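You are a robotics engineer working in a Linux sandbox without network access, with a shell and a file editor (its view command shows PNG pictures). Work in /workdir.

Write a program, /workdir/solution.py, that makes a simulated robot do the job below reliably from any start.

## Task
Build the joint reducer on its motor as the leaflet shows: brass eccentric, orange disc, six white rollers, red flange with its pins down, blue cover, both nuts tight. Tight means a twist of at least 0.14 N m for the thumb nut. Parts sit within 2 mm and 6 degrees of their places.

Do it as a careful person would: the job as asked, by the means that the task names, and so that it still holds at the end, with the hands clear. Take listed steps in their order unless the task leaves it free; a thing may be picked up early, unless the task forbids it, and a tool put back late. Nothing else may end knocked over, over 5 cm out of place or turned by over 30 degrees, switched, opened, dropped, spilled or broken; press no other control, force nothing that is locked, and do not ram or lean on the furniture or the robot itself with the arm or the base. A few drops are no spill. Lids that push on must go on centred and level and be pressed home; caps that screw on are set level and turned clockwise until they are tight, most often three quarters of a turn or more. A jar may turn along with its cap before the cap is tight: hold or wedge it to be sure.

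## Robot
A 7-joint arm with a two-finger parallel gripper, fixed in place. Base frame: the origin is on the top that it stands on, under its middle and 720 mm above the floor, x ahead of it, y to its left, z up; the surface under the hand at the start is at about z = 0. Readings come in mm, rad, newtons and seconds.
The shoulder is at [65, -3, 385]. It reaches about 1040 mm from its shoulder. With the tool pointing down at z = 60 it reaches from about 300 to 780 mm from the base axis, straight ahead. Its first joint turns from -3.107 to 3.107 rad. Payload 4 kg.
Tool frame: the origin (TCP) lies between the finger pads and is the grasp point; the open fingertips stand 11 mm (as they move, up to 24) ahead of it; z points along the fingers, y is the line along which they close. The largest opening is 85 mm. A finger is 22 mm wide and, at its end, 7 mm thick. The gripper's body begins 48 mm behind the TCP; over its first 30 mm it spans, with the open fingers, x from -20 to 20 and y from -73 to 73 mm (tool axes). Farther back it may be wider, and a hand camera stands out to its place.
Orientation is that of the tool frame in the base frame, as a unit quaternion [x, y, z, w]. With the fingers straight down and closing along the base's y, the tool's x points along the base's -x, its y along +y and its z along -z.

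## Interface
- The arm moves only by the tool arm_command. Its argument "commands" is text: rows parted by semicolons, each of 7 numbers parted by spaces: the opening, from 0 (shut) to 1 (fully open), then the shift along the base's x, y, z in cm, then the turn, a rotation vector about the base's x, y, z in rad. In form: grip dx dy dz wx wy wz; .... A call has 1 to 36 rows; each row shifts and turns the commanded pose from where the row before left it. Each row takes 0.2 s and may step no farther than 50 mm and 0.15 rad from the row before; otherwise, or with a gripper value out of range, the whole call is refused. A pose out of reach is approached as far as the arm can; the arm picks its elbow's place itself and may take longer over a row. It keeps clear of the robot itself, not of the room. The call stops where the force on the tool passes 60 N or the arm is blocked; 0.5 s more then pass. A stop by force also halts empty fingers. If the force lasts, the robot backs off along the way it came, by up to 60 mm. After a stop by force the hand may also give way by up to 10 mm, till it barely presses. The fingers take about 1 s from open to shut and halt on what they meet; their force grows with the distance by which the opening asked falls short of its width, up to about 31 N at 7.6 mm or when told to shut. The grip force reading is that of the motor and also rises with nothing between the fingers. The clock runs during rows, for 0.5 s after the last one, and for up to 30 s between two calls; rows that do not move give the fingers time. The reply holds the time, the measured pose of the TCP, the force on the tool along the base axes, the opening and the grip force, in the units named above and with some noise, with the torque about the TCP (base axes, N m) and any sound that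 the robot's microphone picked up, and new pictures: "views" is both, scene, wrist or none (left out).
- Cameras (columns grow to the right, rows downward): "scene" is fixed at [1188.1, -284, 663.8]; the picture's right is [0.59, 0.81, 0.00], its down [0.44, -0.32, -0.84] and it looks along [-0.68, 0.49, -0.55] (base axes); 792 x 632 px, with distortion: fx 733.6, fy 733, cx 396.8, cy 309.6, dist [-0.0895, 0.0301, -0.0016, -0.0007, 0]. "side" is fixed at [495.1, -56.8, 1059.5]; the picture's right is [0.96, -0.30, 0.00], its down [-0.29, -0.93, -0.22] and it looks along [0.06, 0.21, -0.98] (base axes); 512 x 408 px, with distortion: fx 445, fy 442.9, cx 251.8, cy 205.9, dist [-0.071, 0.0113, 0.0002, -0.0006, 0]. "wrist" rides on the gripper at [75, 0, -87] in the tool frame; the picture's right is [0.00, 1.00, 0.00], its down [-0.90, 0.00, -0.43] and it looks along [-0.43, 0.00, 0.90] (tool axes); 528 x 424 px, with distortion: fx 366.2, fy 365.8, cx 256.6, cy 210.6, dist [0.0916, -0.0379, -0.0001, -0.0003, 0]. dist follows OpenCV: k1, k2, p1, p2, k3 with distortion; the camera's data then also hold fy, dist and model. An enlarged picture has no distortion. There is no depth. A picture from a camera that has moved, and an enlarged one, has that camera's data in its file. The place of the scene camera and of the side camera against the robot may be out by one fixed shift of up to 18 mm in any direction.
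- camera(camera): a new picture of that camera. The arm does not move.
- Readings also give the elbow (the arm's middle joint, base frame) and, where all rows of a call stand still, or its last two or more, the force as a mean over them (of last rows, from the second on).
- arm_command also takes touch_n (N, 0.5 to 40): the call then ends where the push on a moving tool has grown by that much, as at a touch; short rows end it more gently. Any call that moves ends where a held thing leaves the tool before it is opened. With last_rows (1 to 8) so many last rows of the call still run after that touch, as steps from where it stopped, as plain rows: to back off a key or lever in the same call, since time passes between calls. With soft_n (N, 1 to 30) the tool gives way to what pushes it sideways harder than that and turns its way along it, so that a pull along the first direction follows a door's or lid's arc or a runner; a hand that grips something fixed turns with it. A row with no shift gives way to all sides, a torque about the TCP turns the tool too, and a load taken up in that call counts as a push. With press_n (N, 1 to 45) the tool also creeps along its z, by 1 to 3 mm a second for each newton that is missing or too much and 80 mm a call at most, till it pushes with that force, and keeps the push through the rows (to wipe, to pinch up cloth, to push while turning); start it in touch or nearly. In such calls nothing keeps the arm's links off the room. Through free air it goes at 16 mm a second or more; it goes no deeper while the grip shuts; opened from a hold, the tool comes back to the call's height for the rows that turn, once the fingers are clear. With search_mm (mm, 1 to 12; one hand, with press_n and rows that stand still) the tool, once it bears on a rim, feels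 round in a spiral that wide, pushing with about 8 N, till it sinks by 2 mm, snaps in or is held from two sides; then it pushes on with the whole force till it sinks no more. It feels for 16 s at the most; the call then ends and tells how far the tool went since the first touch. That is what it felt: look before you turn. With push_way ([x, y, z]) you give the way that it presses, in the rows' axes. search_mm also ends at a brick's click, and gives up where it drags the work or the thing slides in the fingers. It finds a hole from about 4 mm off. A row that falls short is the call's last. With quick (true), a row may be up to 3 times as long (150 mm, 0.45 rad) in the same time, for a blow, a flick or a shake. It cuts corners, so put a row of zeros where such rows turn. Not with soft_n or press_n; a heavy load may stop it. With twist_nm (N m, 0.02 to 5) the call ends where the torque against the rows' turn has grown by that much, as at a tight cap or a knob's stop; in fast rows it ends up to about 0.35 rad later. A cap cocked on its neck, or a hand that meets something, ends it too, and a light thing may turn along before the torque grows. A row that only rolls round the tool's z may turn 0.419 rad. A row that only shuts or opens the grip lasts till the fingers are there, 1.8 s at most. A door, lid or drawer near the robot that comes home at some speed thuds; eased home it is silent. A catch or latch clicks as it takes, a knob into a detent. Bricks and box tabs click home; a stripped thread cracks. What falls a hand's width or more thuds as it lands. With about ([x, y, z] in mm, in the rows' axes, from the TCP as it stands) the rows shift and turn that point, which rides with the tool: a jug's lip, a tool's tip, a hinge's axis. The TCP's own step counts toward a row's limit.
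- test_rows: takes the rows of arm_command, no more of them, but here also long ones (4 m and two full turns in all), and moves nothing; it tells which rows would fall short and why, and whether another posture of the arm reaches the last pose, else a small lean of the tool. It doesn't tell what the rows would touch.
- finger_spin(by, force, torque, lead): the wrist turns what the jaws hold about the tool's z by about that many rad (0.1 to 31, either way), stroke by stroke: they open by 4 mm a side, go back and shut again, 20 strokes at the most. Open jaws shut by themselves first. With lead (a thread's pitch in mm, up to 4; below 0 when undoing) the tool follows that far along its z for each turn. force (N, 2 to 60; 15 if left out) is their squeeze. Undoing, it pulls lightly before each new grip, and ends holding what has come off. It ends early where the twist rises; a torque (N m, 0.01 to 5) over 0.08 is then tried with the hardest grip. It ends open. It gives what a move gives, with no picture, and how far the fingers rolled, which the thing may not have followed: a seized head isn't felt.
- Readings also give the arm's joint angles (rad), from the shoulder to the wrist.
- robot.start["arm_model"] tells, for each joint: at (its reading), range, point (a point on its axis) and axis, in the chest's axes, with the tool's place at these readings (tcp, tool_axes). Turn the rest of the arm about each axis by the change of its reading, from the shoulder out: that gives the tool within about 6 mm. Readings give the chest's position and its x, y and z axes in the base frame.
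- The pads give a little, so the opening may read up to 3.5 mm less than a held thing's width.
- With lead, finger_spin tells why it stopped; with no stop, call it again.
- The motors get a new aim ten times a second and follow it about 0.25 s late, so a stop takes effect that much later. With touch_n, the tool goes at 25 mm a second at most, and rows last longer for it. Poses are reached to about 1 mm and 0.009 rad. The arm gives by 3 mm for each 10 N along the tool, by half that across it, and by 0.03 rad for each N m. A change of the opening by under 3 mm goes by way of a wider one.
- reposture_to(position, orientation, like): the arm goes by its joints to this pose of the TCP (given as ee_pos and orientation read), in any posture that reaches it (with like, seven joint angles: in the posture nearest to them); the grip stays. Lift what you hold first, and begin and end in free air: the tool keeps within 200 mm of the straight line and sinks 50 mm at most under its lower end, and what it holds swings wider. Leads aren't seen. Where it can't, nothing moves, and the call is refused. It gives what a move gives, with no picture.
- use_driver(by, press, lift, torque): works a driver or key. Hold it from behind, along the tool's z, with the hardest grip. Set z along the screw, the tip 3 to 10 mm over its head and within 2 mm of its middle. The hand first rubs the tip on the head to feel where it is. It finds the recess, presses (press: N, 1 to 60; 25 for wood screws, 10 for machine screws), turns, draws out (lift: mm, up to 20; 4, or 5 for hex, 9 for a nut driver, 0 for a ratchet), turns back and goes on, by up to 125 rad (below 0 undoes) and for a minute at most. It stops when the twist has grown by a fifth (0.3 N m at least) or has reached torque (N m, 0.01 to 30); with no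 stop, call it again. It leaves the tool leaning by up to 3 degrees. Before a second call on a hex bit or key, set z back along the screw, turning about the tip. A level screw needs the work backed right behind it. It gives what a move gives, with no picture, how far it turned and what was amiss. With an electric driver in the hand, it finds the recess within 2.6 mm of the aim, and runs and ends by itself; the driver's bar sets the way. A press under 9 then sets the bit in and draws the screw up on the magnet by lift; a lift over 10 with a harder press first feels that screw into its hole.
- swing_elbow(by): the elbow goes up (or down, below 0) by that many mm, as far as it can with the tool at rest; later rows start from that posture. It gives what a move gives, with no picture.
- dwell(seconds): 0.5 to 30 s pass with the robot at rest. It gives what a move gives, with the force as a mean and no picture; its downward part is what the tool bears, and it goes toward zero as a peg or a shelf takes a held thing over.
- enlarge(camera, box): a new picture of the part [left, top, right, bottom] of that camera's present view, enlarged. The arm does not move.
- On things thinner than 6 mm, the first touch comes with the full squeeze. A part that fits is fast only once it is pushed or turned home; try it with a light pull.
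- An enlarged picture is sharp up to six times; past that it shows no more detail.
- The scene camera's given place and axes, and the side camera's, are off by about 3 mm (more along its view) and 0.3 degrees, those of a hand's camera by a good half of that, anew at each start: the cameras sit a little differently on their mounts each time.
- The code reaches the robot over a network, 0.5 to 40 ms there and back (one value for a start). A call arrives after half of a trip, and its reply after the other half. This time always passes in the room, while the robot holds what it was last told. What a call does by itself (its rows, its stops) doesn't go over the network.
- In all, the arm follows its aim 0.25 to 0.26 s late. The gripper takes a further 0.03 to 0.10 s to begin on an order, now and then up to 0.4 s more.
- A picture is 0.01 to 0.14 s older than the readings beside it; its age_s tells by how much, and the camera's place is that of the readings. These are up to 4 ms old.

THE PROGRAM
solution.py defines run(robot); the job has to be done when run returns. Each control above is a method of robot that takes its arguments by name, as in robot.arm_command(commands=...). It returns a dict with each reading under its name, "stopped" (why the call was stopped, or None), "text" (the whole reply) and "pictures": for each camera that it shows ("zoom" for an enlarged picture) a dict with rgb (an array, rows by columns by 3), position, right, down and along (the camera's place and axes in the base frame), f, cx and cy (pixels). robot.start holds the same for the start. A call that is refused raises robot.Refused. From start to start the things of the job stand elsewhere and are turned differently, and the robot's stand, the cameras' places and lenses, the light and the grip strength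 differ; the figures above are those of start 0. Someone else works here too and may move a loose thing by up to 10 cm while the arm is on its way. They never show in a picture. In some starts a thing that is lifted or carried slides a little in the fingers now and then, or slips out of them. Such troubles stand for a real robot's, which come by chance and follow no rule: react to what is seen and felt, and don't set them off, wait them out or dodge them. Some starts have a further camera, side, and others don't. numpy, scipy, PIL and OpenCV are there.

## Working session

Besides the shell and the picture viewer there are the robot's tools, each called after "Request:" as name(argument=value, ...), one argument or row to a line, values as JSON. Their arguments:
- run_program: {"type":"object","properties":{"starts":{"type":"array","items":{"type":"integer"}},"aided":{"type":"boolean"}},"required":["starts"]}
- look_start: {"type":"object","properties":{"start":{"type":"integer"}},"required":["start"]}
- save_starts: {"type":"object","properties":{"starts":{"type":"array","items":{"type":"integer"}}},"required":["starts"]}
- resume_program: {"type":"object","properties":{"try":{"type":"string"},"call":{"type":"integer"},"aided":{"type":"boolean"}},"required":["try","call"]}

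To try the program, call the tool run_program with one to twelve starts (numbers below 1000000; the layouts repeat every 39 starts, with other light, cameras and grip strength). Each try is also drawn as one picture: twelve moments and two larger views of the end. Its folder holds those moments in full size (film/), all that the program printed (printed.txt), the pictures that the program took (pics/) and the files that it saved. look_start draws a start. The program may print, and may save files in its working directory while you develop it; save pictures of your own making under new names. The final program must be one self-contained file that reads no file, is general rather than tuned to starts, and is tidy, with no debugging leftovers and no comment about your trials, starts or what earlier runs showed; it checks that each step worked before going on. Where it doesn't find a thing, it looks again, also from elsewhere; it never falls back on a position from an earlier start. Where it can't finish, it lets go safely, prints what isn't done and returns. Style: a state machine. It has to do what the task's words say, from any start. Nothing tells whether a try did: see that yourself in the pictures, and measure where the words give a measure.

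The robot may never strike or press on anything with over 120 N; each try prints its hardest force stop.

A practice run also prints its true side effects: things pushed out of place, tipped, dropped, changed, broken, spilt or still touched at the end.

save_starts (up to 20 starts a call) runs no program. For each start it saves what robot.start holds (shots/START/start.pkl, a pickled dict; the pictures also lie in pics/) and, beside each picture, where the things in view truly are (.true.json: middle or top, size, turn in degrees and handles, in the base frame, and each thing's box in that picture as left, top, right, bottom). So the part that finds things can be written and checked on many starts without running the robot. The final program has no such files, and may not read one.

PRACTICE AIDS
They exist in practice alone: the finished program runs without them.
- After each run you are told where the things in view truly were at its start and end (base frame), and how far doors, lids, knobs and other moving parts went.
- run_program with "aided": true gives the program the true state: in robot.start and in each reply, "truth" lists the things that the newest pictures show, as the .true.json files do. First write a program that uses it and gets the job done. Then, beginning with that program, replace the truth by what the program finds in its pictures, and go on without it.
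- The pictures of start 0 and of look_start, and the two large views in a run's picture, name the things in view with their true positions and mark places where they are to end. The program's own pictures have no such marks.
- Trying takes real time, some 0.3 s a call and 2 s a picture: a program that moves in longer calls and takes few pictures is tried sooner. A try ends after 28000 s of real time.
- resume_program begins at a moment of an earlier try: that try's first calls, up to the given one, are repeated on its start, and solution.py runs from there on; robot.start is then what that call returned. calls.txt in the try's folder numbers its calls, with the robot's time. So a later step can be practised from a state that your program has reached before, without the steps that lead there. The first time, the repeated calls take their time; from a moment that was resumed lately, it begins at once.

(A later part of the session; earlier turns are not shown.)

```bash
cd /workdir && cat src/d_vision.py src/e_find.py
```

```text
# ---------------------------------------------------------------- fitting shapes to pictures

class View:
    """A picture without distortion, with its camera."""

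    def __init__(self, picture, mount_error=Pose(np.zeros(3)), blinds=()):
        self.f, self.middle = picture["f"], np.array([picture["cx"], picture["cy"]])
        self.rgb = np.ascontiguousarray(picture["rgb"])
        if "dist" in picture:
            lens = [np.array([[self.f, 0, picture["cx"]], [0, fy, picture["cy"]], [0, 0, 1]])
                    for fy in (picture["fy"], self.f)]
            maps = cv2.initUndistortRectifyMap(lens[0], np.array(picture["dist"]), None, lens[1],
                                               self.rgb.shape[1::-1], cv2.CV_32FC1)
            self.rgb = cv2.remap(self.rgb, *maps, cv2.INTER_CUBIC, borderMode=cv2.BORDER_REPLICATE)
        self.stated = stated_camera(picture)
        self.camera = self.stated @ mount_error
        self.blinds = list(blinds)
        self.size = np.array(self.rgb.shape[1::-1])
        self.smooth = cv2.GaussianBlur(self.rgb.astype(np.float32) + 24, (0, 0), 0.7)
        self.fields = {}
        self.grain = max(0.0025, float(np.percentile(self.gradients()[2][::3, ::3], 35)))

    def project(self, points, camera=None):
        local = (camera or self.camera).inverse() @ points
        return self.middle + self.f * local[..., :2] / np.maximum(local[..., 2:], 1.0)

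    def rays(self, pixels):
        offsets = (np.asarray(pixels, float) - self.middle) / self.f
        return np.concatenate([offsets, np.ones_like(offsets[..., :1])], axis=-1) @ self.camera.R.T

    def on_level(self, pixels, z):
        rays = self.rays(pixels)
        return self.camera.p + rays * (z - self.camera.p[2]) / np.minimum(rays[..., 2:], -1e-3)

    def scale(self, point):
        """Pixels per mm at this point."""
        return self.f / max((point - self.camera.p) @ self.camera.axis, 1.0)

    def shows(self, points, border=3):
        pixels = self.project(points)
        return np.all((pixels >= border) & (pixels < self.size - border), axis=-1)

    def hidden(self, points, things):
        """Which of these points lie behind one of the things."""
        runs, behind = 0.88 * (self.camera.p - points), np.zeros(len(points), bool)
        for thing in things:
            behind |= thing.crosses(points, runs)
        return behind

    def gradients(self):
        """The colour gradient's doubled-angle parts and its strength, against the brightness around it."""
        level = 8 * cv2.blur(self.smooth.mean(axis=2), (7, 7))[..., None]
        dx, dy = cv2.Sobel(self.smooth, cv2.CV_32F, 1, 0) / level, cv2.Sobel(self.smooth, cv2.CV_32F, 0, 1) / level
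        a, b = (dx * dx - dy * dy).mean(axis=2), 2 * (dx * dy).mean(axis=2)
        return a, b, np.sqrt((dx * dx + dy * dy).mean(axis=2))

    def edge_field(self, spread):
        """For each pixel the direction of the edges near it, as a doubled angle, of length 1 on a clear edge."""
        spread = round(spread * 2) / 2
        if spread not in self.fields:
            a, b, strength = self.gradients()
            power = cv2.morphologyEx(strength, cv2.MORPH_TOPHAT, np.ones((9, 9))) ** 2
            clear = power / (power + (4 * self.grain) ** 2 + 0.25 * cv2.dilate(power, np.ones((5, 5))))
            field_ = np.dstack([a, b]) * (clear / (strength ** 2 + 1e-12))[..., None]
            self.fields[spread] = 1.25 * cv2.GaussianBlur(field_, (0, 0), spread) * np.hypot(1, spread / 1.5) if spread else 1.25 * field_
        return self.fields[spread]

    @cached_property
    def tint(self):
        """For each pixel its redness and yellowness."""
        return -np.diff(np.log(np.maximum(self.smooth - 16, 1)), axis=2)

    @cached_property
    def segments(self):
        """The straight edges, in brightness or in colour, as pairs of pixels."""
        warmth = cv2.GaussianBlur(self.tint.sum(axis=2), (0, 0), 1.0)
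        images = (self.rgb.mean(axis=2), 128 + 250 * (warmth - np.median(warmth)))
        found = [cv2.createLineSegmentDetector().detect(np.uint8(np.clip(image, 0, 255)))[0] for image in images]
        return np.vstack([np.zeros((0, 2, 2))] + [lines.reshape(-1, 2, 2) for lines in found if lines is not None])

    def outline(self, thing, others=()):
        """The thing's edge samples that this view should show: points in its own frame, pixels, normals, weights."""
        edges = thing.shape.edges(thing.pose.inverse() @ self.camera.p)
        edges = edges[self.shows(thing.pose @ edges[:, :3])]
        edges = edges[~self.hidden(thing.pose @ edges[:, :3], [thing, *others, *self.blinds])]
        pixels = self.project(thing.pose @ edges[:, :3])
        along = self.project(thing.pose @ (edges[:, :3] + 0.01 * edges[:, 3:])) - pixels
        weights = np.linalg.norm(along, axis=1) / (0.01 * self.scale(thing.pose.p))
        return edges[:, :3], pixels, unit(along)[:, ::-1] * (1, -1), np.minimum(weights, 2.0)

    def agreement(self, pixels, normals, spread=0.0):
        """How well the picture's edges run as the samples say, from -1 to 1; pixels may have a leading axis."""
        found = sample(self.edge_field(spread), pixels)
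        x, y = normals[..., 0], normals[..., 1]
        return found[..., 0] * (x * x - y * y) + found[..., 1] * 2 * x * y

    def nearest_edges(self, pixels, normals, reach):
        """For each sample, how far along its normal the most likely edge lies, and how sure that is."""
        steps = np.arange(-np.ceil(reach) - 1.5, np.ceil(reach) + 1.6, 0.5)
        across = pixels[:, None] + steps[:, None] * normals[:, None]
        sideways = (normals[:, ::-1] * (1, -1))[:, None]
        profile = sum(sample(self.smooth, across + k * sideways, cv2.BORDER_REPLICATE) for k in (-1.3, 0, 1.3)) / 3
        slope = np.sqrt(((profile[:, 2:] - profile[:, :-2]) ** 2).mean(axis=2)) / profile.mean(axis=(1, 2))[:, None]
        before, here, after = slope[:, :-2], slope[:, 1:-1], slope[:, 2:]
        merit = np.where((here >= before) & (here > after), np.sqrt(here) * np.exp(-(steps[2:-2] / reach) ** 2), 0)
        peak = np.arange(len(pixels)), merit.argmax(axis=1)
        bend = np.minimum(before[peak] - 2 * here[peak] + after[peak], -1e-9)
        offsets = steps[2:-2][peak[1]] + np.clip(0.25 * (before[peak] - after[peak]) / bend, -0.25, 0.25)
        return offsets, (merit[peak] > 0) * here[peak] ** 2 / (here[peak] ** 2 + (5 * self.grain) ** 2)


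def sample(image, pixels, border=cv2.BORDER_CONSTANT):
    grid = np.asarray(pixels, np.float32).reshape(-1, pixels.shape[-2], 2)
    found = cv2.remap(image, grid, None, cv2.INTER_LINEAR, borderMode=border)
    return found.reshape(pixels.shape[:-1] + image.shape[2:])


def refine(thing, views, slack, others=(), reaches=(2.0, 1.2, 0.8, 0.5, 0.4), frame=np.eye(3)):
    """Fits the thing's pose to the edges in the views; slack is how far it may shift and turn along frame's axes."""
    basis = (np.kron(np.eye(2), frame) * slack)[:, np.flatnonzero(slack)]
    change, probes = np.zeros(basis.shape[1]), np.eye(basis.shape[1])
    for reach in reaches:
        pose = nudged(thing.pose, basis @ change)
        errors, slopes, weights = [], [], []
        for view in views:
            points, pixels, normals, lengths = view.outline(Thing(thing.shape, pose), others)
            if len(points) > 5:
                scale = view.scale(pose @ points.mean(axis=0))
                offsets, sure = view.nearest_edges(pixels, normals, max(1.5, reach * scale))
                moved = np.array([view.project(nudged(thing.pose, basis @ (change + 0.01 * probe)) @ points) for probe in probes])
                errors.append(-offsets / scale)
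                slopes.append(((moved - pixels) * normals).sum(axis=2).T / (0.01 * scale))
                weights.append(lengths * sure)
        if not errors:
            return Thing(thing.shape, thing.pose, 0.0)
        errors, slopes, weights, step = np.concatenate(errors), np.vstack(slopes), np.concatenate(weights), 0 * change
        for _ in range(6):
            pull = 0.25 * weights / ((0.3 * reach) ** 2 + (errors + slopes @ step) ** 2)
            step = -np.linalg.solve(slopes.T @ (pull[:, None] * slopes) + probes, slopes.T @ (pull * errors) + change)
        change = change + step
    return rated(Thing(thing.shape, nudged(thing.pose, basis @ change)), views, others)


def rated(thing, views, others=()):
    """The thing with its score in these views."""
    total, length = 0.0, 8.0
    for view in views:
        _, pixels, normals, weights = view.outline(thing, others)
        if len(pixels):
            near = pixels + np.array([-0.7, 0, 0.7])[:, None, None] * normals
            total += view.agreement(near, normals).max(axis=0) @ weights
            length += weights.sum()
    return Thing(thing.shape, thing.pose, total / length, length)


def slide(thing, view, reach, step, others=()):
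    """The thing at the level shift, up to reach, where its outline fits the view best."""
    points, pixels, normals, weights = view.outline(thing, others)
    if len(pixels) < 10:
        return Thing(thing.shape, thing.pose, 0.0)
    shifts, anchor = level_shifts(reach, step), thing.pose @ points.mean(axis=0)
    moves = view.project(anchor + shifts) - view.project(anchor)
    scores = view.agreement(pixels + moves[:, None], normals, 0.5 * step * view.scale(anchor)) @ weights / (weights.sum() + 8)
    return Thing(thing.shape, thing.pose.shifted(shifts[scores.argmax()]), scores.max(), weights.sum())


@lru_cache
def level_shifts(reach, step):
    ticks = np.arange(-np.ceil(reach / step), np.ceil(reach / step) + 1) * step
    return np.array([(x, y, 0.0) for x in ticks for y in ticks if np.hypot(x, y) <= reach + step / 2])


def best(things):
    return max(things, key=lambda thing: thing.score)


def likeliest(things, count):
    return sorted(things, key=lambda thing: -thing.evidence)[:count]


# ---------------------------------------------------------------- finding things in pictures

def motor_guesses(view, count=3):
    """Places where the picture has a dark patch of the motor's size in lighter surroundings, the likeliest first."""
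    tone = np.log(view.smooth.max(axis=2) - 16)
    pixels = np.dstack(np.meshgrid(np.arange(0, view.size[0], 2.0), np.arange(0, view.size[1], 2.0)))
    places = view.on_level(pixels, 60.0)
    scale = view.f / np.maximum((places - view.camera.p) @ view.camera.axis, 50.0)[..., None]

    def around(radius):
        return np.array([sample(tone, pixels + scale * radius * flat(k * TAU / 20)[:2], cv2.BORDER_REPLICATE) for k in range(20)])

    merit = (np.percentile(np.maximum(around(56), around(72)), 10, axis=0)
             - np.percentile(np.vstack([around(13), around(26)]), 65, axis=0))
    merit[(np.linalg.norm(places, axis=2) > 950) | (PEDESTAL.distance(places) < 80)] = -np.inf
    guesses = []
    for _ in range(count):
        guesses.append(at_height(places[np.unravel_index(merit.argmax(), merit.shape)], 0))
        merit[np.linalg.norm(places - guesses[-1], axis=2) < 130] = -np.inf
    return guesses


def fit_motor(view, place):
    rough = best(slide(Thing(MOTOR, Pose(place, turn_z(yaw))), view, 25, 2.0) for yaw in np.radians(np.arange(0, 180, 4)))
    return best(refine(Thing(MOTOR, rough.pose.turned(UP * k * TAU / 6)), [view], (5, 5, 3, 0, 0, 0.1),
                       reaches=(4, 3, 2, 1.2, 0.8, 0.5)) for k in range(3))


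def calibrate(sightings):
    """The motor's pose and the hand camera's mounting error that best explain (view, motor's pose in it) pairs."""
    probes = np.array([[40, 0, 95], [-20, 35, 95], [-20, -35, 95], [0, 0, 10.0]])
    first = Pose(at_height(sightings[-1][1].p, 0), turn_z(sightings[-1][1].yaw))

    def unpack(x):
        return nudged(first, np.array([x[0], x[1], 0, 0, 0, x[2]])), Pose(x[3:6], turn(x[6:]))

    def misses(x):
        motor, error = unpack(x)
        seen = [(view.project(motor @ probes, view.stated @ error) - view.project(pose @ probes)) / view.f
                for view, pose in sightings]
        return np.concatenate([np.ravel(seen) / 0.0007, x[3:6] / (1.5, 1.5, 2.5), x[6:] / 0.003])

    return unpack(optimize.least_squares(misses, np.zeros(9), x_scale=[1, 1, 0.01, 1, 1, 1] + [0.003] * 3, loss="soft_l1").x)


def find_oblongs(shape, corners, views, known, count, least, suits=lambda pose: True):
    """Up to count things of this shape, tried with each (corner, its edge's azimuth) at the end of a straight edge."""
    poses, level = [], corners[0][0][2]
    for view in views if count else []:
        ends = view.on_level(view.segments, level)
        ends = ends[np.linalg.norm(ends[:, 0] - ends[:, 1], axis=1) > 40]
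        for a, b in ends[~view.hidden(ends.mean(axis=1) + 3 * UP, known + view.blinds)]:
            for (start, end), (corner, direction) in product(((a, b), (b, a)), corners):
                turned = turn_z(azimuth(end - start) - direction)
                poses.append(Pose(start - turned @ corner, turned))
    poses = list(filter(suits, poses))
    if not poses:
        return []
    edges = shape.edges(1000 * UP)
    edges = edges[edges[:, 2] >= level - 0.1]
    points, ahead = (np.array([pose @ (edges[:, :3] + k * unit(edges[:, 3:])) for pose in poses]) for k in (0, 1))
    lengthwise = abs(unit(edges[:, 3:])[:, 0]) > 0.9
    sides = np.column_stack([lengthwise, ~lengthwise]).astype(float)
    support, shown = 0.0, 8.0
    for view in views:
        pixels, inside = view.project(points), view.shows(points)
        normals = unit(view.project(ahead) - pixels)[..., ::-1] * (1, -1)
        support, shown = support + (view.agreement(pixels, normals, 2.0) * inside) @ sides, shown + inside @ sides
    scores, found = (support / shown).min(axis=1), []
    for k in np.argsort(-scores)[:60]:
        if len(found) < count and scores[k] > least and all(
                thing.distance(poses[k].p[None] + 5 * UP, 50.0)[0] > 30 for thing in known + found):
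            thing = refine(Thing(shape, poses[k]), views, (3, 3, 0, 0, 0, 0.03), known, reaches=(4, 2.5, 1.5, 1.0))
            found += [thing] * int(thing.score > 0.55)
    return found


def find_fixtures(views, motor, known):
    """Those not yet known of the two leaflets, which face the motor, and the two boards."""
    have = [thing.shape for thing in known].count
    found = find_oblongs(LEAFLET, [((-210, 0, 1.5), 0), ((210, 0, 1.5), np.pi)], views, known, 2 - have(LEAFLET), 0.24,
                         lambda pose: (pose.inverse() @ motor.pose.p)[1] < -70)
    for board in (PEG_BOARD, DISC_HOLDER):
        x, y, z = board.solids[0].high
        corners = [((-x, -y, z), 0), ((-x, -y, z), np.pi / 2), ((x, -y, z), np.pi), ((x, -y, z), np.pi / 2)]
        found += find_oblongs(board, corners, views, known + found, 1 - have(board), 0.42)
    return found


def closed_outlines(view):
    """For each pixel, how fully edges enclose it at the distance of a small part's outline."""
    scale = view.scale(view.on_level(view.size / 2, 15.0))
    field_, shares = view.edge_field(0.5), []
    for angle in np.arange(16) * TAU / 16:
        across = field_ @ np.float32([np.cos(2 * angle), np.sin(2 * angle)])
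        ends = np.round(np.outer((5.5, 14.0), flat(angle)[:2]) * scale).astype(int)
        reach = abs(ends).max()
        spoke = cv2.line(np.zeros((2 * reach + 1,) * 2, np.uint8), *(tuple(map(int, end + reach)) for end in ends), 1)
        shares.append(cv2.dilate(across, spoke, borderValue=0))
    return cv2.GaussianBlur(np.sort(shares, axis=0)[:11].mean(axis=0), (0, 0), 1.5 * scale)


HUES = {FLANGE: (-25, 25), DISC: (30, 63), ECCENTRIC: (64, 115), COVER: (-165, -105)}
PALE = (ROLLER, NUT)
VIVID = 0.38
TILTS = (0, 30, 52, 72, 90, 120, 150, 180)


def bench_tint(views):
    return np.median(np.vstack([view.tint[::8, ::8].reshape(-1, 2) for view in views]), axis=0)


def clues(view, plain):
    """Pixels where something stands out from the bench's plain tint, as (strength, pixel, shapes that it may have)."""
    scale, found = view.scale(view.on_level(view.size / 2, 15.0)), []
    tint, light = view.tint - plain, np.log(view.smooth.mean(axis=2) - 16)
    hue, vivid = np.degrees(np.arctan2(tint[..., 1], tint[..., 0])), np.linalg.norm(tint, axis=2) > VIVID
    for shape, (low, high) in HUES.items():
        patch = cv2.morphologyEx(np.uint8(vivid & (hue > low) & (hue < high)), cv2.MORPH_OPEN, np.ones((3, 3)))
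        _, _, boxes, middles = cv2.connectedComponentsWithStats(cv2.morphologyEx(patch, cv2.MORPH_CLOSE, np.ones((7, 7))))
        for box, middle in zip(boxes[1:], middles[1:]):
            share = box[4] / (shape.size * scale) ** 2
            if 0.45 < share < 5:
                found.append((1 + shape.size / 10 + min(share, 2) / 4, middle, (shape,)))
    closed = closed_outlines(view)
    inner, outer = (scale * np.vstack([circle_of(16, radius) for radius in radii]) for radii in ((2, 4, 6), (20, 26)))
    for pixel in np.argwhere((closed == cv2.dilate(closed, np.ones((int(14 * scale),) * 2))) & (closed > 0.44))[:, ::-1]:
        strength, colour = closed[pixel[1], pixel[0]], np.median(sample(tint, pixel + inner), axis=0)
        inside, around = (sample(light, pixel + offsets, cv2.BORDER_REPLICATE) for offsets in (inner, outer))
        on_green = np.mean(sample(tint, pixel + outer) @ (-1.0, 0.8) > 0.8) > 0.25
        if on_green or (np.linalg.norm(colour) > VIVID and colour[1] > 0):
            found.append((strength / 2, pixel.astype(float), ()))
        elif strength > 0.55 or np.percentile(inside, 70) > np.median(around) + 0.03:
            found.append((strength, pixel.astype(float), PALE))
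    return found


def attitudes(shape, tilts):
    """The turns in which a part is looked for, at these tilts in degrees."""
    for tilt in np.radians([tilt for tilt in tilts if tilt <= 90 or not shape.reversible]):
        for heading in np.linspace(0, TAU, max(1, round(20 * np.sin(tilt))), endpoint=False):
            yield turn_z(heading) @ turn([0, tilt, 0])


def match(shapes, tilts, levels, pixel, views, others):
    """The part, resting on one of the levels, that best explains the views; the first of them shows it at the pixel."""
    view, guesses = views[0], []
    for shape, level in product(shapes, levels):
        reach = 4 + 0.25 * shape.size
        spins = [Pose(np.zeros(3), turn_z(a)) for a in np.arange(0, TAU / shape.fold, 3 / shape.size)]
        step, upright, tilted = max(0.8, reach / 9), [], []
        for turned in attitudes(shape, tilts):
            heights = shape.surface @ turned[2]
            middle = view.on_level(pixel, level - heights.min() + 0.3 * heights.max())
            pose = Pose(at_height(middle, level - heights.min()), turned)
            if is_upright(pose):
                upright += [slide(Thing(shape, pose @ spin), view, reach, step, others) for spin in spins]
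            else:
                tilted.append(slide(Thing(shape, pose), view, reach, max(step, 1.3), others))
        guesses += likeliest(upright, 2)
        guesses += [best(slide(Thing(shape, thing.pose @ spin), view, 3, step, others) for spin in spins[::2])
                    for thing in likeliest(tilted, 3)]
    fits = []
    for thing in guesses:
        tilt = 0.0 if is_upright(thing.pose) else 0.15
        fit = refine(thing, views, (2, 2, 1.5, tilt, tilt, 0.15), others)
        fits.append(replace(fit, shown=fit.shown * (0.9 if tilt else 1.0)))
    return likeliest(fits, 1)[0]


def is_upright(pose):
    return abs(pose.axis[2]) > 0.99


def identify(shapes, place, views, things, sure=0.6):
    """The part that the views show near the place: standing if that is sure enough, else in any attitude."""
    others = in_the_way(place, views, things)
    where = levels_near(place, others), views[0].project(place), views, others
    thing = match(shapes, (0, 180), *where)
    return thing if thing.score > sure and thing.pose.axis[2] > 0 else match(shapes, TILTS, *where)


def pins_turn(flange, view, others):
    """The yaw of an upright flange as told by its pins in a view from low down, or None where they do not show well."""
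    pose = refine(flange, [view], (1.5, 1.5, 1.5, 0, 0, 0), others).pose
    turns = np.arange(36) * TAU / 36 / FLANGE.fold
    fits = [rated(Thing(FLANGE_PINS, pose.turned(UP * angle)), [view], others) for angle in turns]
    scores = ndimage.gaussian_filter1d([fit.score for fit in fits], 0.7, mode="wrap")
    rival = scores[abs(wrap(turns - turns[scores.argmax()], TAU / FLANGE.fold)) > 0.2].max()
    if scores.max() < rival + 0.12:
        return None
    return refine(Thing(FLANGE, fits[scores.argmax()].pose), [view], (0.5, 0.5, 0.5, 0, 0, 0.05), others, (0.6, 0.4, 0.3)).pose.yaw


def eccentric_turn(eccentric, view, others):
    """How far the fitted eccentric has turned in its play on the shaft, or None where it does not show well."""
    shaft = Pose(np.array([THROW, 0, 0]))
    guesses = (eccentric.pose @ shaft.turned(UP * angle) @ shaft.inverse() for angle in np.arange(-0.36, 0.37, 0.09))
    seen = best(refine(Thing(ECCENTRIC_TOP, guess), [view], (0.7, 0.7, 0.5, 0, 0, 0.1), others, (1.2, 0.8, 0.5, 0.4, 0.3))
                for guess in guesses)
    return wrap(seen.pose.yaw - eccentric.pose.yaw) if seen.score > 0.4 else None


def settled(part, things):
    """The part at the height at which it rests, if it stands upright and is measured near that."""
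    foot = (part.pose @ part.shape.surface)[:, 2].min()
    sink = min((foot - level for level in levels_near(part.pose.p, things)), key=abs)
    return replace(part, pose=part.pose.shifted(-sink * UP)) if is_upright(part.pose) and abs(sink) < 1.6 else part


def in_the_way(place, views, things):
    """Those of the things that may hide something near the place from the views."""
    sights = np.vstack([place + np.outer(np.arange(0, 200, 20), unit(view.camera.p - place)) for view in views])
    return [thing for thing in things if thing.distance(sights, 60.0).min() < 55]


def levels_near(place, things):
    """The heights on which something at this place may rest."""
    columns = np.array([(place[0] + x, place[1] + y, 0.0) for x, y in [(0, 0), *circle_of(6, 7.0)]])
    heights = np.arange(0.5, max(24, place[2]))
    points = columns[:, None] + np.outer(heights, UP)
    solid = np.any([np.zeros(points.shape[:2], bool)] + [thing.distance(points, 1.0) < 0 for thing in things], axis=0)
    tops = {float(top) for top in (solid * (heights + 0.5)).max(axis=1)}
    return sorted(top for top in tops if place[2] - 45 < top < heights[-1] - 1) or [0.0]


def find_parts(views, known, plain):
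    """The parts that the views show on the bench beside the known things, and clutter where it is something else."""
    found, tried = [], []
    fixtures = [thing for thing in known if not isinstance(thing.shape, Part) and thing.shape is not CLUTTER]
    small = [thing for thing in known if thing not in fixtures]
    small += [Thing(thing.shape.knobs, thing.pose) for thing in fixtures if thing.shape.knobs.solids]
    every = [(view, *clue) for view in views for clue in clues(view, plain)]
    for view, _, pixel, shapes in sorted(every, key=lambda clue: -clue[1]):
        place, sight = view.on_level(pixel, 22.0), np.array([view.on_level(pixel, z) for z in range(6, 45, 3)])
        alike = [thing for thing in small + found if len(shapes) != 1 or thing.shape in shapes]
        if (view.hidden(place[None], fixtures + view.blinds)[0] or any(thing.distance(sight, 9.0).min() < 2.5 for thing in alike)
                or sum(apart(place, other) < 12 for other, kind in tried if kind == shapes) >= 2):
            continue
        tried.append((place, shapes))
        showing = [other for other in views if other is not view and other.shows(place, 12)
                   and not other.hidden(place[None], fixtures + other.blinds)[0]]
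        showing = [view] + sorted(showing, key=lambda other: -unit(other.camera.p - place)[2])[:3]
        thing = identify(shapes, place, showing, known + found) if shapes else None
        score, evidence = (0.4, 0.7) if shapes is PALE else (0.45, 2.0)
        if thing and thing.score > score and thing.evidence > evidence * thing.shape.size:
            found.append(thing)
        elif len(shapes) != 1 and all(other.distance(sight, 30.0).min() > 18 for other in known + found):
            found.append(Thing(CLUTTER, Pose(at_height(view.on_level(pixel, 12.0), 0))))
    return found


def bare_ground(views, fixtures, parts, plain):
    """Points among the things, each with how far it is to where the views show neither bare bench nor a part."""
    ticks = np.arange(-800, 801, 8.0)
    points = np.dstack([*np.meshgrid(ticks, ticks), np.zeros((len(ticks),) * 2)]).reshape(-1, 3)
    bare = np.zeros(len(points), bool)
    for view in views:
        shown = np.flatnonzero(view.shows(points) & ~bare)
        shown = shown[~view.hidden(points[shown], fixtures + view.blinds)]
        x, y = view.project(points[shown]).astype(int).T
        bare[shown] = (np.linalg.norm(view.tint[y, x] - plain, axis=1) < 0.11) | view.hidden(points[shown], parts)
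    bare = cv2.medianBlur(np.uint8(bare.reshape(len(ticks), -1)), 3)
    among = cv2.convexHull(np.float32([thing.pose.p[:2] for thing in fixtures + parts]))
    return [(point, room) for point, room in zip(points, 8.0 * ndimage.distance_transform_edt(bare).ravel())
            if room > 20 and cv2.pointPolygonTest(among, point[:2].tolist(), True) > -30]
```

```bash
cd /workdir && cat src/f_bench.py src/g_plan.py
```

```text
# ---------------------------------------------------------------- the bench, and moving over it

HIGH_FLOOR, LOW_FLOOR = 290.0, 42.0


class Bench:
    """What is known to stand on the bench."""

    def __init__(self):
        self.fixtures = [Thing(PEDESTAL, Pose(np.zeros(3)))]
        self.loose = []
        self.fitted = []
        self.ground = []
        self.tint = None

    def things(self, *without):
        return [thing for thing in self.fixtures + self.loose + self.fitted if thing not in without]

    def take_stock(self, views, measured=None):
        """Brings the list of loose things, but for one just measured, in line with what the views show."""
        for part in [thing for thing in self.loose if thing.shape is not CLUTTER and thing is not measured]:
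            showing = [view for view in views if view.shows(part.pose.p, 22 * view.scale(part.pose.p))]
            if showing:
                seen = refine(part, showing, (1.5, 1.5, 0, 0, 0, 0), in_the_way(part.pose.p, showing, self.things(part)))
                if seen.score > max(0.55, part.score - 0.1):
                    part.pose = seen.pose
                elif seen.score < 0.3 and seen.shown > 4 * part.shape.size:
                    self.loose.remove(part)
        self.loose += find_parts(views, self.things(), self.tint)

    def clearance(self, points, margins=0.0, without=(), floor=0.0):
        """How much room the points have beyond their margins, up to 30 mm."""
        room = np.minimum(points[..., 2] - floor, 40.0)
        for thing in self.things(*without):
            room = np.minimum(room, thing.distance(points, 40.0))
        return min(30.0, np.min(room - margins))


class Rig:
    """The arm and its camera over the bench."""

    def __init__(self, robot):
        self.robot, self.arm, self.bench = robot, Arm(robot), Bench()
        self.lens = robot.start["pictures"]["wrist"]
        self.mount_error = Pose(np.zeros(3))
        self.held = None
        self.floor = HIGH_FLOOR

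    def room(self, pose, opening=None, held=None, **options):
        """The clearance of the hand at this pose, with a thing that it holds (posed in the tool's frame)."""
        points, margins = hand_points(round(self.arm.width if opening is None else opening))
        if held:
            points = np.vstack([points, held.pose @ held.shape.surface])
            margins = np.concatenate([margins, np.zeros(len(held.shape.surface))])
        return self.bench.clearance(pose @ points, margins, **options)

    def free(self, pose):
        return self.room(pose, held=self.held, floor=self.floor)

    def route(self, goal):
        """The lowest easy way to the goal that keeps clear of everything, as poses."""
        arm, start = self.arm, self.arm.aim
        room, ease = min(13.0, self.free(start), self.free(goal)) - 1, min(0.15, arm.ease(start), arm.ease(goal)) - 0.1
        top = max(start.p[2], goal.p[2])
        levels = (None, *(z for z in (top, 100, 135, 170, 220, 280, 340) if z >= top))
        for (room, ease), level, upright in product(((room, ease), (min(room, 0.4 * room), ease - 0.2)), levels, (False, True)):
            ends = [Pose(at_height(pose.p, level or pose.p[2]), pose.R) for pose in (start, goal)]
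            stops = [start, ends[0], *([self.neutral(pose) for pose in ends] if upright else []), ends[1], goal]
            poses = [pose for a, b in zip(stops, stops[1:]) if a is start or np.abs(a.p - b.p).max() + np.abs(a.R - b.R).max() > 1e-3
                     for pose in arm.path(a, b, arc=True)]
            if all(arm.ease(pose) >= ease for pose in poses) and all(self.free(pose) >= room for pose in self.dense(poses)):
                return poses
        raise NoWay("there is no free way for the hand")

    def dense(self, poses):
        return [pose for a, b in zip([self.arm.aim, *poses], poses) for pose in self.arm.path(a, b, 24.0)]

    def neutral(self, pose):
        """An easy pose near this one, with the fingers straight down."""
        bearing, radius = self.arm.bearing(pose.p), np.clip(apart(pose.p, self.arm.shoulder), 430, 620)
        return Pose(at_height(self.arm.shoulder + radius * flat(bearing), pose.p[2]), tool_turn(bearing))

    def untwist(self):
        """Brings the arm back to its usual posture, high above everything."""
        self.arm.move(Pose(at_height(self.arm.pose.p, max(self.arm.pose.p[2], 380)), self.arm.pose.R))
        self.arm.reposture(self.neutral(self.arm.pose))

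    def travel(self, goal):
        for attempt in range(4):
            self.arm.follow(self.route(goal))
            arrived = not self.arm.off(goal, 8.0, 0.06)
            if self.arm.twisted() or (attempt and not arrived):
                self.untwist()
            elif arrived:
                return
        raise Trouble("the arm does not get where it is sent")

    def stand_off(self, target, distance, slant=0.0, heading=None, spread=0.9, without=()):
        """Moves the camera to look at the target, as nearly as it can at that slant and heading; tells if it could."""
        arm, options = self.arm, []
        wanted = lean_and_heading(arm.aim)[1] if heading is None else heading
        for side, off in product(arm.bearing(target) + np.arange(-2.0, 2.1, 0.25), np.arange(-spread, spread + 0.01, 0.1)):
            tool = tool_turn(side, CAMERA_SLANT + slant + off)
            pose = Pose(target - tool @ (CAMERA_IN_TOOL @ (UP * distance)), tool)
            ease = arm.ease(pose)
            if ease > 0.1:
                options.append((abs(off) + (0.1 if heading is None else 0.6) * abs(wrap(side - wanted)) - 0.5 * ease, pose))
        poses = (pose for _, pose in sorted(options, key=lambda option: option[0]) if self.room(pose, FULL_OPENING, floor=self.floor) > 8
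                 and self.bench.clearance(np.linspace(target, pose @ CAMERA_IN_TOOL.p, 40)[4:], without=without) > 3)
        for pose in islice(poses, 4):
            with suppress(NoWay):
                self.travel(pose)
                if arm.opening < FULL_OPENING:
                    arm.grip(FULL_OPENING)
                return True
        return False

    def approach(self, goal):
        """Goes the last stretch to the goal gently, and corrects what the arm is off by."""
        arm = self.arm
        way = arm.aim.p - goal.p
        for rest in (14.0, 0.0):
            if arm.correct(goal.shifted(unit(way) * min(rest, np.linalg.norm(way))), 5.0, touch_n=6):
                raise Trouble("the hand met something")
        for _ in range(3):
            if apart(arm.pose.p, goal.p) > 0.5 or arm.off(goal, 1.0, 0.012):
                arm.correct(goal, touch_n=6)

    def release(self, opening):
        self.held = None
        self.arm.grip(opening)

    def feel_held(self, carried=True):
        """Measures how the part sits between the fingers: off their middle when just gripped, slid or tipped when carried."""
        shape, pose = self.held.shape, self.held.pose
        view = self.look_at(self.arm.pose @ pose.p, shape.size + 14)
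        tool, spin = view.blinds[0].pose, 0.03 * (shape.fold < 24)
        if carried:
            frame = turn(swing(tool.axis, -UP)) @ tool.R
            guesses = [nudged(tool @ pose, np.array([0, 0, -slid, *(tipped * tool.R[:, 1])]))
                       for slid, tipped in product((0, 2, 4, 6, 9), (0, -0.15, 0.15))]
            fits = [refine(Thing(shape, guess), [view], (0.15, 0.3, 1.5, 0.005, 0.04, spin), frame=frame) for guess in guesses]
            seen = best([fits[0]] + [replace(fit, score=fit.score - 0.05) for fit in fits[1:]])
        else:
            seen = refine(Thing(shape, tool @ pose), [view], (1.0, 0.5, 0.2, 0.005, 0.01, spin), frame=tool.R)
        self.held = Thing(shape, tool.inverse() @ seen.pose, seen.score)
        return view

    def view(self, picture):
        tool = stated_camera(picture) @ CAMERA_IN_TOOL.inverse()
        return View(picture, self.mount_error, [Thing(hand_shape(round(self.arm.width)), tool)])

    def look(self):
        return self.view(self.robot.camera(camera="wrist")["pictures"]["wrist"])

    def zoom(self, middle, half):
        """An enlarged view round this pixel, reaching half pixels up and down."""
        size = np.array(self.lens["rgb"].shape[1::-1])
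        half = np.clip(half, size[1] / 12, size[1] / 2 - 1) * size / size[1]
        middle = np.clip(middle, half, size - half)
        box = [int(x) for x in (*(middle - half), *(middle + half))]
        return self.view(self.robot.enlarge(camera="wrist", box=box)["pictures"]["zoom"])

    def look_at(self, point, half):
        """An enlarged view that shows at least half mm round the point."""
        local = (self.arm.pose @ CAMERA_IN_TOOL).inverse() @ point
        scale = self.lens["f"] / max(local[2], 1.0)
        return self.zoom((self.lens["cx"], self.lens["cy"]) + scale * local[:2], scale * half)

    def tiles(self):
        """Three enlarged views that together show all that the open fingers leave free."""
        size = np.array(self.lens["rgb"].shape[1::-1])
        return [self.zoom(size * middle, 0.28 * size[1]) for middle in ((0.28, 0.3), (0.72, 0.3), (0.5, 0.72))]


# ---------------------------------------------------------------- planning grasps

LEANS = np.radians([0, 15, 30, 45, 55, 62, -15, -28, -35])
HEADINGS = np.arange(24) * TAU / 24
DOWNWARD = np.diag([1.0, -1.0, -1.0])


@dataclass
class Stance:
    """Where the tool takes or leaves a part, and the pose in free air that it comes from and goes back to."""
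    pose: Pose
    hover: Pose
    width: float
    opening: float
    merit: float


class Planner:
    def __init__(self, rig):
        self.rig, self.arm = rig, rig.arm
        self.failed, self.used_spots = [], []

    def stance(self, pose, width, part, guided=False):
        """The best way to grip or release the part with the tool at this pose, if any; a guided part may touch things."""
        rig, ease = self.rig, self.arm.ease(pose)
        if ease < 0.05 or any(np.linalg.norm(pose.p - other.p) < 6 and abs(pose.R - other.R).max() < 0.4 for other in self.failed):
            return None
        rooms = {width + 2 * gap: min(rig.room(pose, width + 2 * gap, without=[part]), gap - 1) for gap in (4.5, 2.5)}
        opening = max(rooms, key=rooms.get)
        room = min(rooms[opening], rig.room(pose, width, without=[part]))
        if room < 0.5:
            return None
        held = Thing(part.shape, pose.inverse() @ part.pose)
        for way in (UP, -pose.axis):
            least = room
            for distance in (6, 12, 20, 30, 40, 50, 60, 75, 90, 110):
                hover = pose.shifted(way * distance + UP * 4)
                least = min(least, rig.room(hover, opening, None if guided else held, without=[part]))
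                if least < 0.5 or self.arm.ease(hover) < 0.05:
                    break
                if rig.room(hover, opening, held, without=[part], floor=LOW_FLOOR) > 9:
                    return Stance(pose, hover, width, opening, 0.3 * least + min(ease, 0.7))
        return None

    def seating(self, held, seat):
        """The best stance that puts a held part (posed in the tool's frame) on its seat."""
        width = 2 * held.shape.band.radius
        stances = [self.stance(seat @ spin @ held.pose.inverse(), width, Thing(held.shape, seat @ spin), True)
                   for spin in held.shape.turns()]
        return max(filter(None, stances), key=lambda stance: stance.merit, default=None)

    def astride_shaft(self, motor):
        """The best stance with a fingertip on either side of the shaft, just over the fitted eccentric."""
        tips = (motor.pose @ Pose(UP * (PLATE_TOP + 14), tool_turn(heading)) for heading in (0, np.pi))
        stances = [self.stance(tip @ Pose(-UP * fingertip(11)), 11, Thing(ECCENTRIC, tip), True) for tip in tips]
        return max(filter(None, stances), key=lambda stance: stance.merit, default=None)

    def straight_grasp(self, part, seat):
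        """A grasp with which the part can be fitted: along its axis, or a little aslant for a seat close to the robot."""
        shape, width, guided = part.shape, 2 * part.shape.band.radius, apart(part.pose.p, seat.p) < 5
        cramped = self.arm.ease(Pose(seat.p + 25 * UP, tool_turn(self.arm.bearing(seat.p)))) < 0.2
        lean = -0.26 if cramped and shape is not NUT and not shape.lobed else 0.0
        tip = np.array([shape.band.x, 0, shape.band.high - shape.depth - 8 * lean])
        grasps = [Pose(tip, tool_turn(roll, lean)) @ Pose(-UP * fingertip(width)) for roll in ((0, np.pi) if shape.lobed else HEADINGS)]
        if shape.lobed:
            grasps = [spin @ grasp for spin in shape.turns() for grasp in grasps]
        stances = sorted(filter(None, (self.stance(part.pose @ grasp, width, part, guided) for grasp in grasps)),
                         key=lambda stance: -stance.merit)
        chosen, most = None, -np.inf
        for stance in stances:
            if stance.merit + 1.45 <= most:
                break
            seating = self.seating(Thing(shape, stance.pose.inverse() @ part.pose), seat)
            if seating and stance.merit + seating.merit > most:
                chosen, most = stance, stance.merit + seating.merit
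                if shape.fold > 1 and not shape.lobed:
                    break
        return chosen

    def slanted_grasps(self, part):
        """Grasps with a level closing line, as (tool pose, width, length of the part's contact with a pad, lean)."""
        shape, pose, band = part.shape, part.pose, part.shape.band
        length = np.linspace((0, 0, band.low), (0, 0, band.high), 21)
        if shape.lobed:
            ways = [((pose @ spin).yaw, pose @ spin @ (length + (LOBE_CONTACT, 0, 0)), 2 * band.radius) for spin in shape.turns()]
        else:
            headings = HEADINGS[:12] if abs(pose.axis[2]) > 0.98 else [azimuth(pose.axis)]
            ways = [(heading, pose @ length, 2 * band.radius) for heading in headings]
        if abs(pose.axis[2]) < 0.35 and shape.size < 20:
            ways.append((azimuth(pose.axis) + np.pi / 2, pose.p + np.linspace(-3 * UP, 3 * UP, 21), np.ptp(shape.surface[:, 2])))
        for (heading, contact, width), back, lean in product(ways, (0, np.pi), LEANS):
            centre, tip = Pose(contact[10], tool_turn(heading + back, lean)), fingertip(width)
            if self.arm.ease(centre.shifted(-centre.axis * (tip - 6))) < 0.05:
                continue
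            for across, deep in product((0, -3, 3, -6, 6, -9, 9), (-1, 1, 3, 4.5, 6, 8, 11, 14)):
                tool = centre @ Pose(np.array([across, 0, deep - tip]))
                local = tool.inverse() @ contact
                inside = np.minimum(11.5 - abs(local[:, 0]), tip - local[:, 2])
                touching = np.clip(inside / 3, 0, 1).mean() * np.linalg.norm(contact[-1] - contact[0])
                if touching >= 4.0 and inside.max() > 2.8:
                    yield tool, width, touching, lean

    @staticmethod
    def rests(part, tool, leeway=0.0):
        """How the part may be set down from this grasp, as (cost, its pose over the origin), the cheapest first."""
        axis, ahead, options = part.pose.axis, unit(np.cross(tool.R[:, 1], UP)), []
        if abs(axis @ tool.R[:, 1]) > 0.8:
            aims = [(1, unit(at_height(axis, 0)))]
        else:
            aims = [(0, UP), (0, -UP)] if part.shape.reversible else [(0, UP)]
            aims += [(1 if axis[2] < -0.2 else 2, way) for way in (ahead, -ahead) if part.shape.size < 20]
            aims += [(3, -UP)]
        for handlings, aim in aims:
            turned = turn(swing(axis, aim)) @ part.pose.R
            there = turned @ part.pose.R.T @ tool.R
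            lean = np.arctan2(there[2, 0], -there[2, 2])
            if -0.62 - leeway < lean < 1.1 + leeway:
                options.append((3 * handlings + 0.4 * abs(lean), Pose(UP * -(part.shape.surface @ turned[2]).min(), turned)))
        return sorted(options, key=lambda option: option[0])

    @staticmethod
    def fall(held, width, rest):
        """How far above its rest a held part must be let go, as the fingers would touch the bench first."""
        points, margins = hand_points(round(width + 3))
        return max(0.0, 1.2 - ((rest @ held.pose.inverse() @ points)[:, 2] - margins).min())

    def regrasp(self, part):
        """A grasp with which the part can be set down on a free spot, upright if that can be."""
        options, spots = [], self.free_spots(part)
        for tool, width, touching, lean in self.slanted_grasps(part):
            held = Thing(part.shape, tool.inverse() @ part.pose)
            for cost, rest in self.rests(part, tool)[:1]:
                fall = self.fall(held, width, rest)
                cost += 0.4 * abs(lean) - 0.25 * min(touching, 9) + 0.02 * abs(held.pose.p[0]) + 0.4 * fall
                options += [(cost, tool, width, held, rest)] * int(fall < 4)
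        chosen, least = None, np.inf
        for cost, tool, width, held, rest in sorted(options, key=lambda option: option[0]):
            if cost - 1.45 >= least:
                break
            stance = held.distance(hand_points(round(width + 3))[0], 5.0).min() > 0.7 and self.stance(tool, width, part)
            if stance and cost - stance.merit < least - 0.05 and self.setting(held, width, rest, spots, part):
                chosen, least = stance, cost - stance.merit
        return chosen

    def setting(self, held, width, rest, spots, part=None):
        """The stance with which a held part is set down in its rest on the first spot that suits."""
        fall = self.fall(held, width, rest)
        for spot in spots:
            places = [Pose(spot + fall * UP, turn_z(heading)) @ rest for heading in HEADINGS]
            eases = [self.arm.ease(place @ held.pose.inverse()) for place in places]
            for k in np.argsort(eases)[::-1]:
                tool, there = places[k] @ held.pose.inverse(), Thing(held.shape, places[k])
                if eases[k] > 0.35 and self.onward(there, part) and self.rig.room(tool, width + 9, without=[part], floor=-50) > 6:
                    stance = self.stance(tool, width, there, True)
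                    if stance:
                        return stance
        return None

    def onward(self, there, part):
        """Whether a part set down like this stands upright, or can be taken at a slant that turns it further."""
        axis = there.pose.axis
        if is_upright(there.pose) and (axis[2] > 0 or there.shape.reversible):
            return True
        headings = HEADINGS[::2] if is_upright(there.pose) else [azimuth(axis), azimuth(-axis)][:1 + there.shape.reversible]
        turns = [tool_turn(heading + back, lean) for heading in headings for back, lean in ((0, -0.6), (np.pi, 1.05))]
        tools = [Pose(there.pose.p + 6 * UP - 20 * turned[:, 2], turned) for turned in turns]
        return any(self.arm.ease(tool) > 0.4 and self.rig.room(tool, 35, without=[part], floor=-50) > 6 for tool in tools)

    def setting_down(self, held, width):
        """The best stance to set down what is held."""
        part = Thing(held.shape, self.arm.pose @ held.pose)
        rests = sorted(self.rests(part, self.arm.pose, 0.15), key=lambda rest: rest[0] + 0.4 * self.fall(held, width, rest[1]))
        spots = self.free_spots(part)
        return next(filter(None, (self.setting(held, width, rest, spots) for _, rest in rests)), None)

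    def free_spots(self, part):
        """Some places, well apart and within easy reach, where the part has room on the bench, the best first."""
        bench, spots = self.rig.bench, []
        need = max(part.shape.size + 8, part.shape.band.radius + 24)
        points = np.array([point for point, room in bench.ground if room > need]).reshape(-1, 3)
        columns = points[:, None] + np.outer((5, 40, 80), UP)
        room = np.min([thing.distance(columns, 150.0).min(axis=1) for thing in bench.things(part)], axis=0)
        reach = np.linalg.norm((points - self.arm.shoulder)[:, :2], axis=1)
        cost = 0.2 * np.linalg.norm(points - part.pose.p, axis=1) + 0.2 * abs(reach - 520) - np.minimum(room - need, 45)
        for k in np.argsort(cost):
            if (len(spots) < 16 and room[k] > need and 410 < reach[k] < 670
                    and all(apart(points[k], spot) > 50 for spot in spots + self.used_spots[-3:])):
                spots.append(points[k])
        return spots
```

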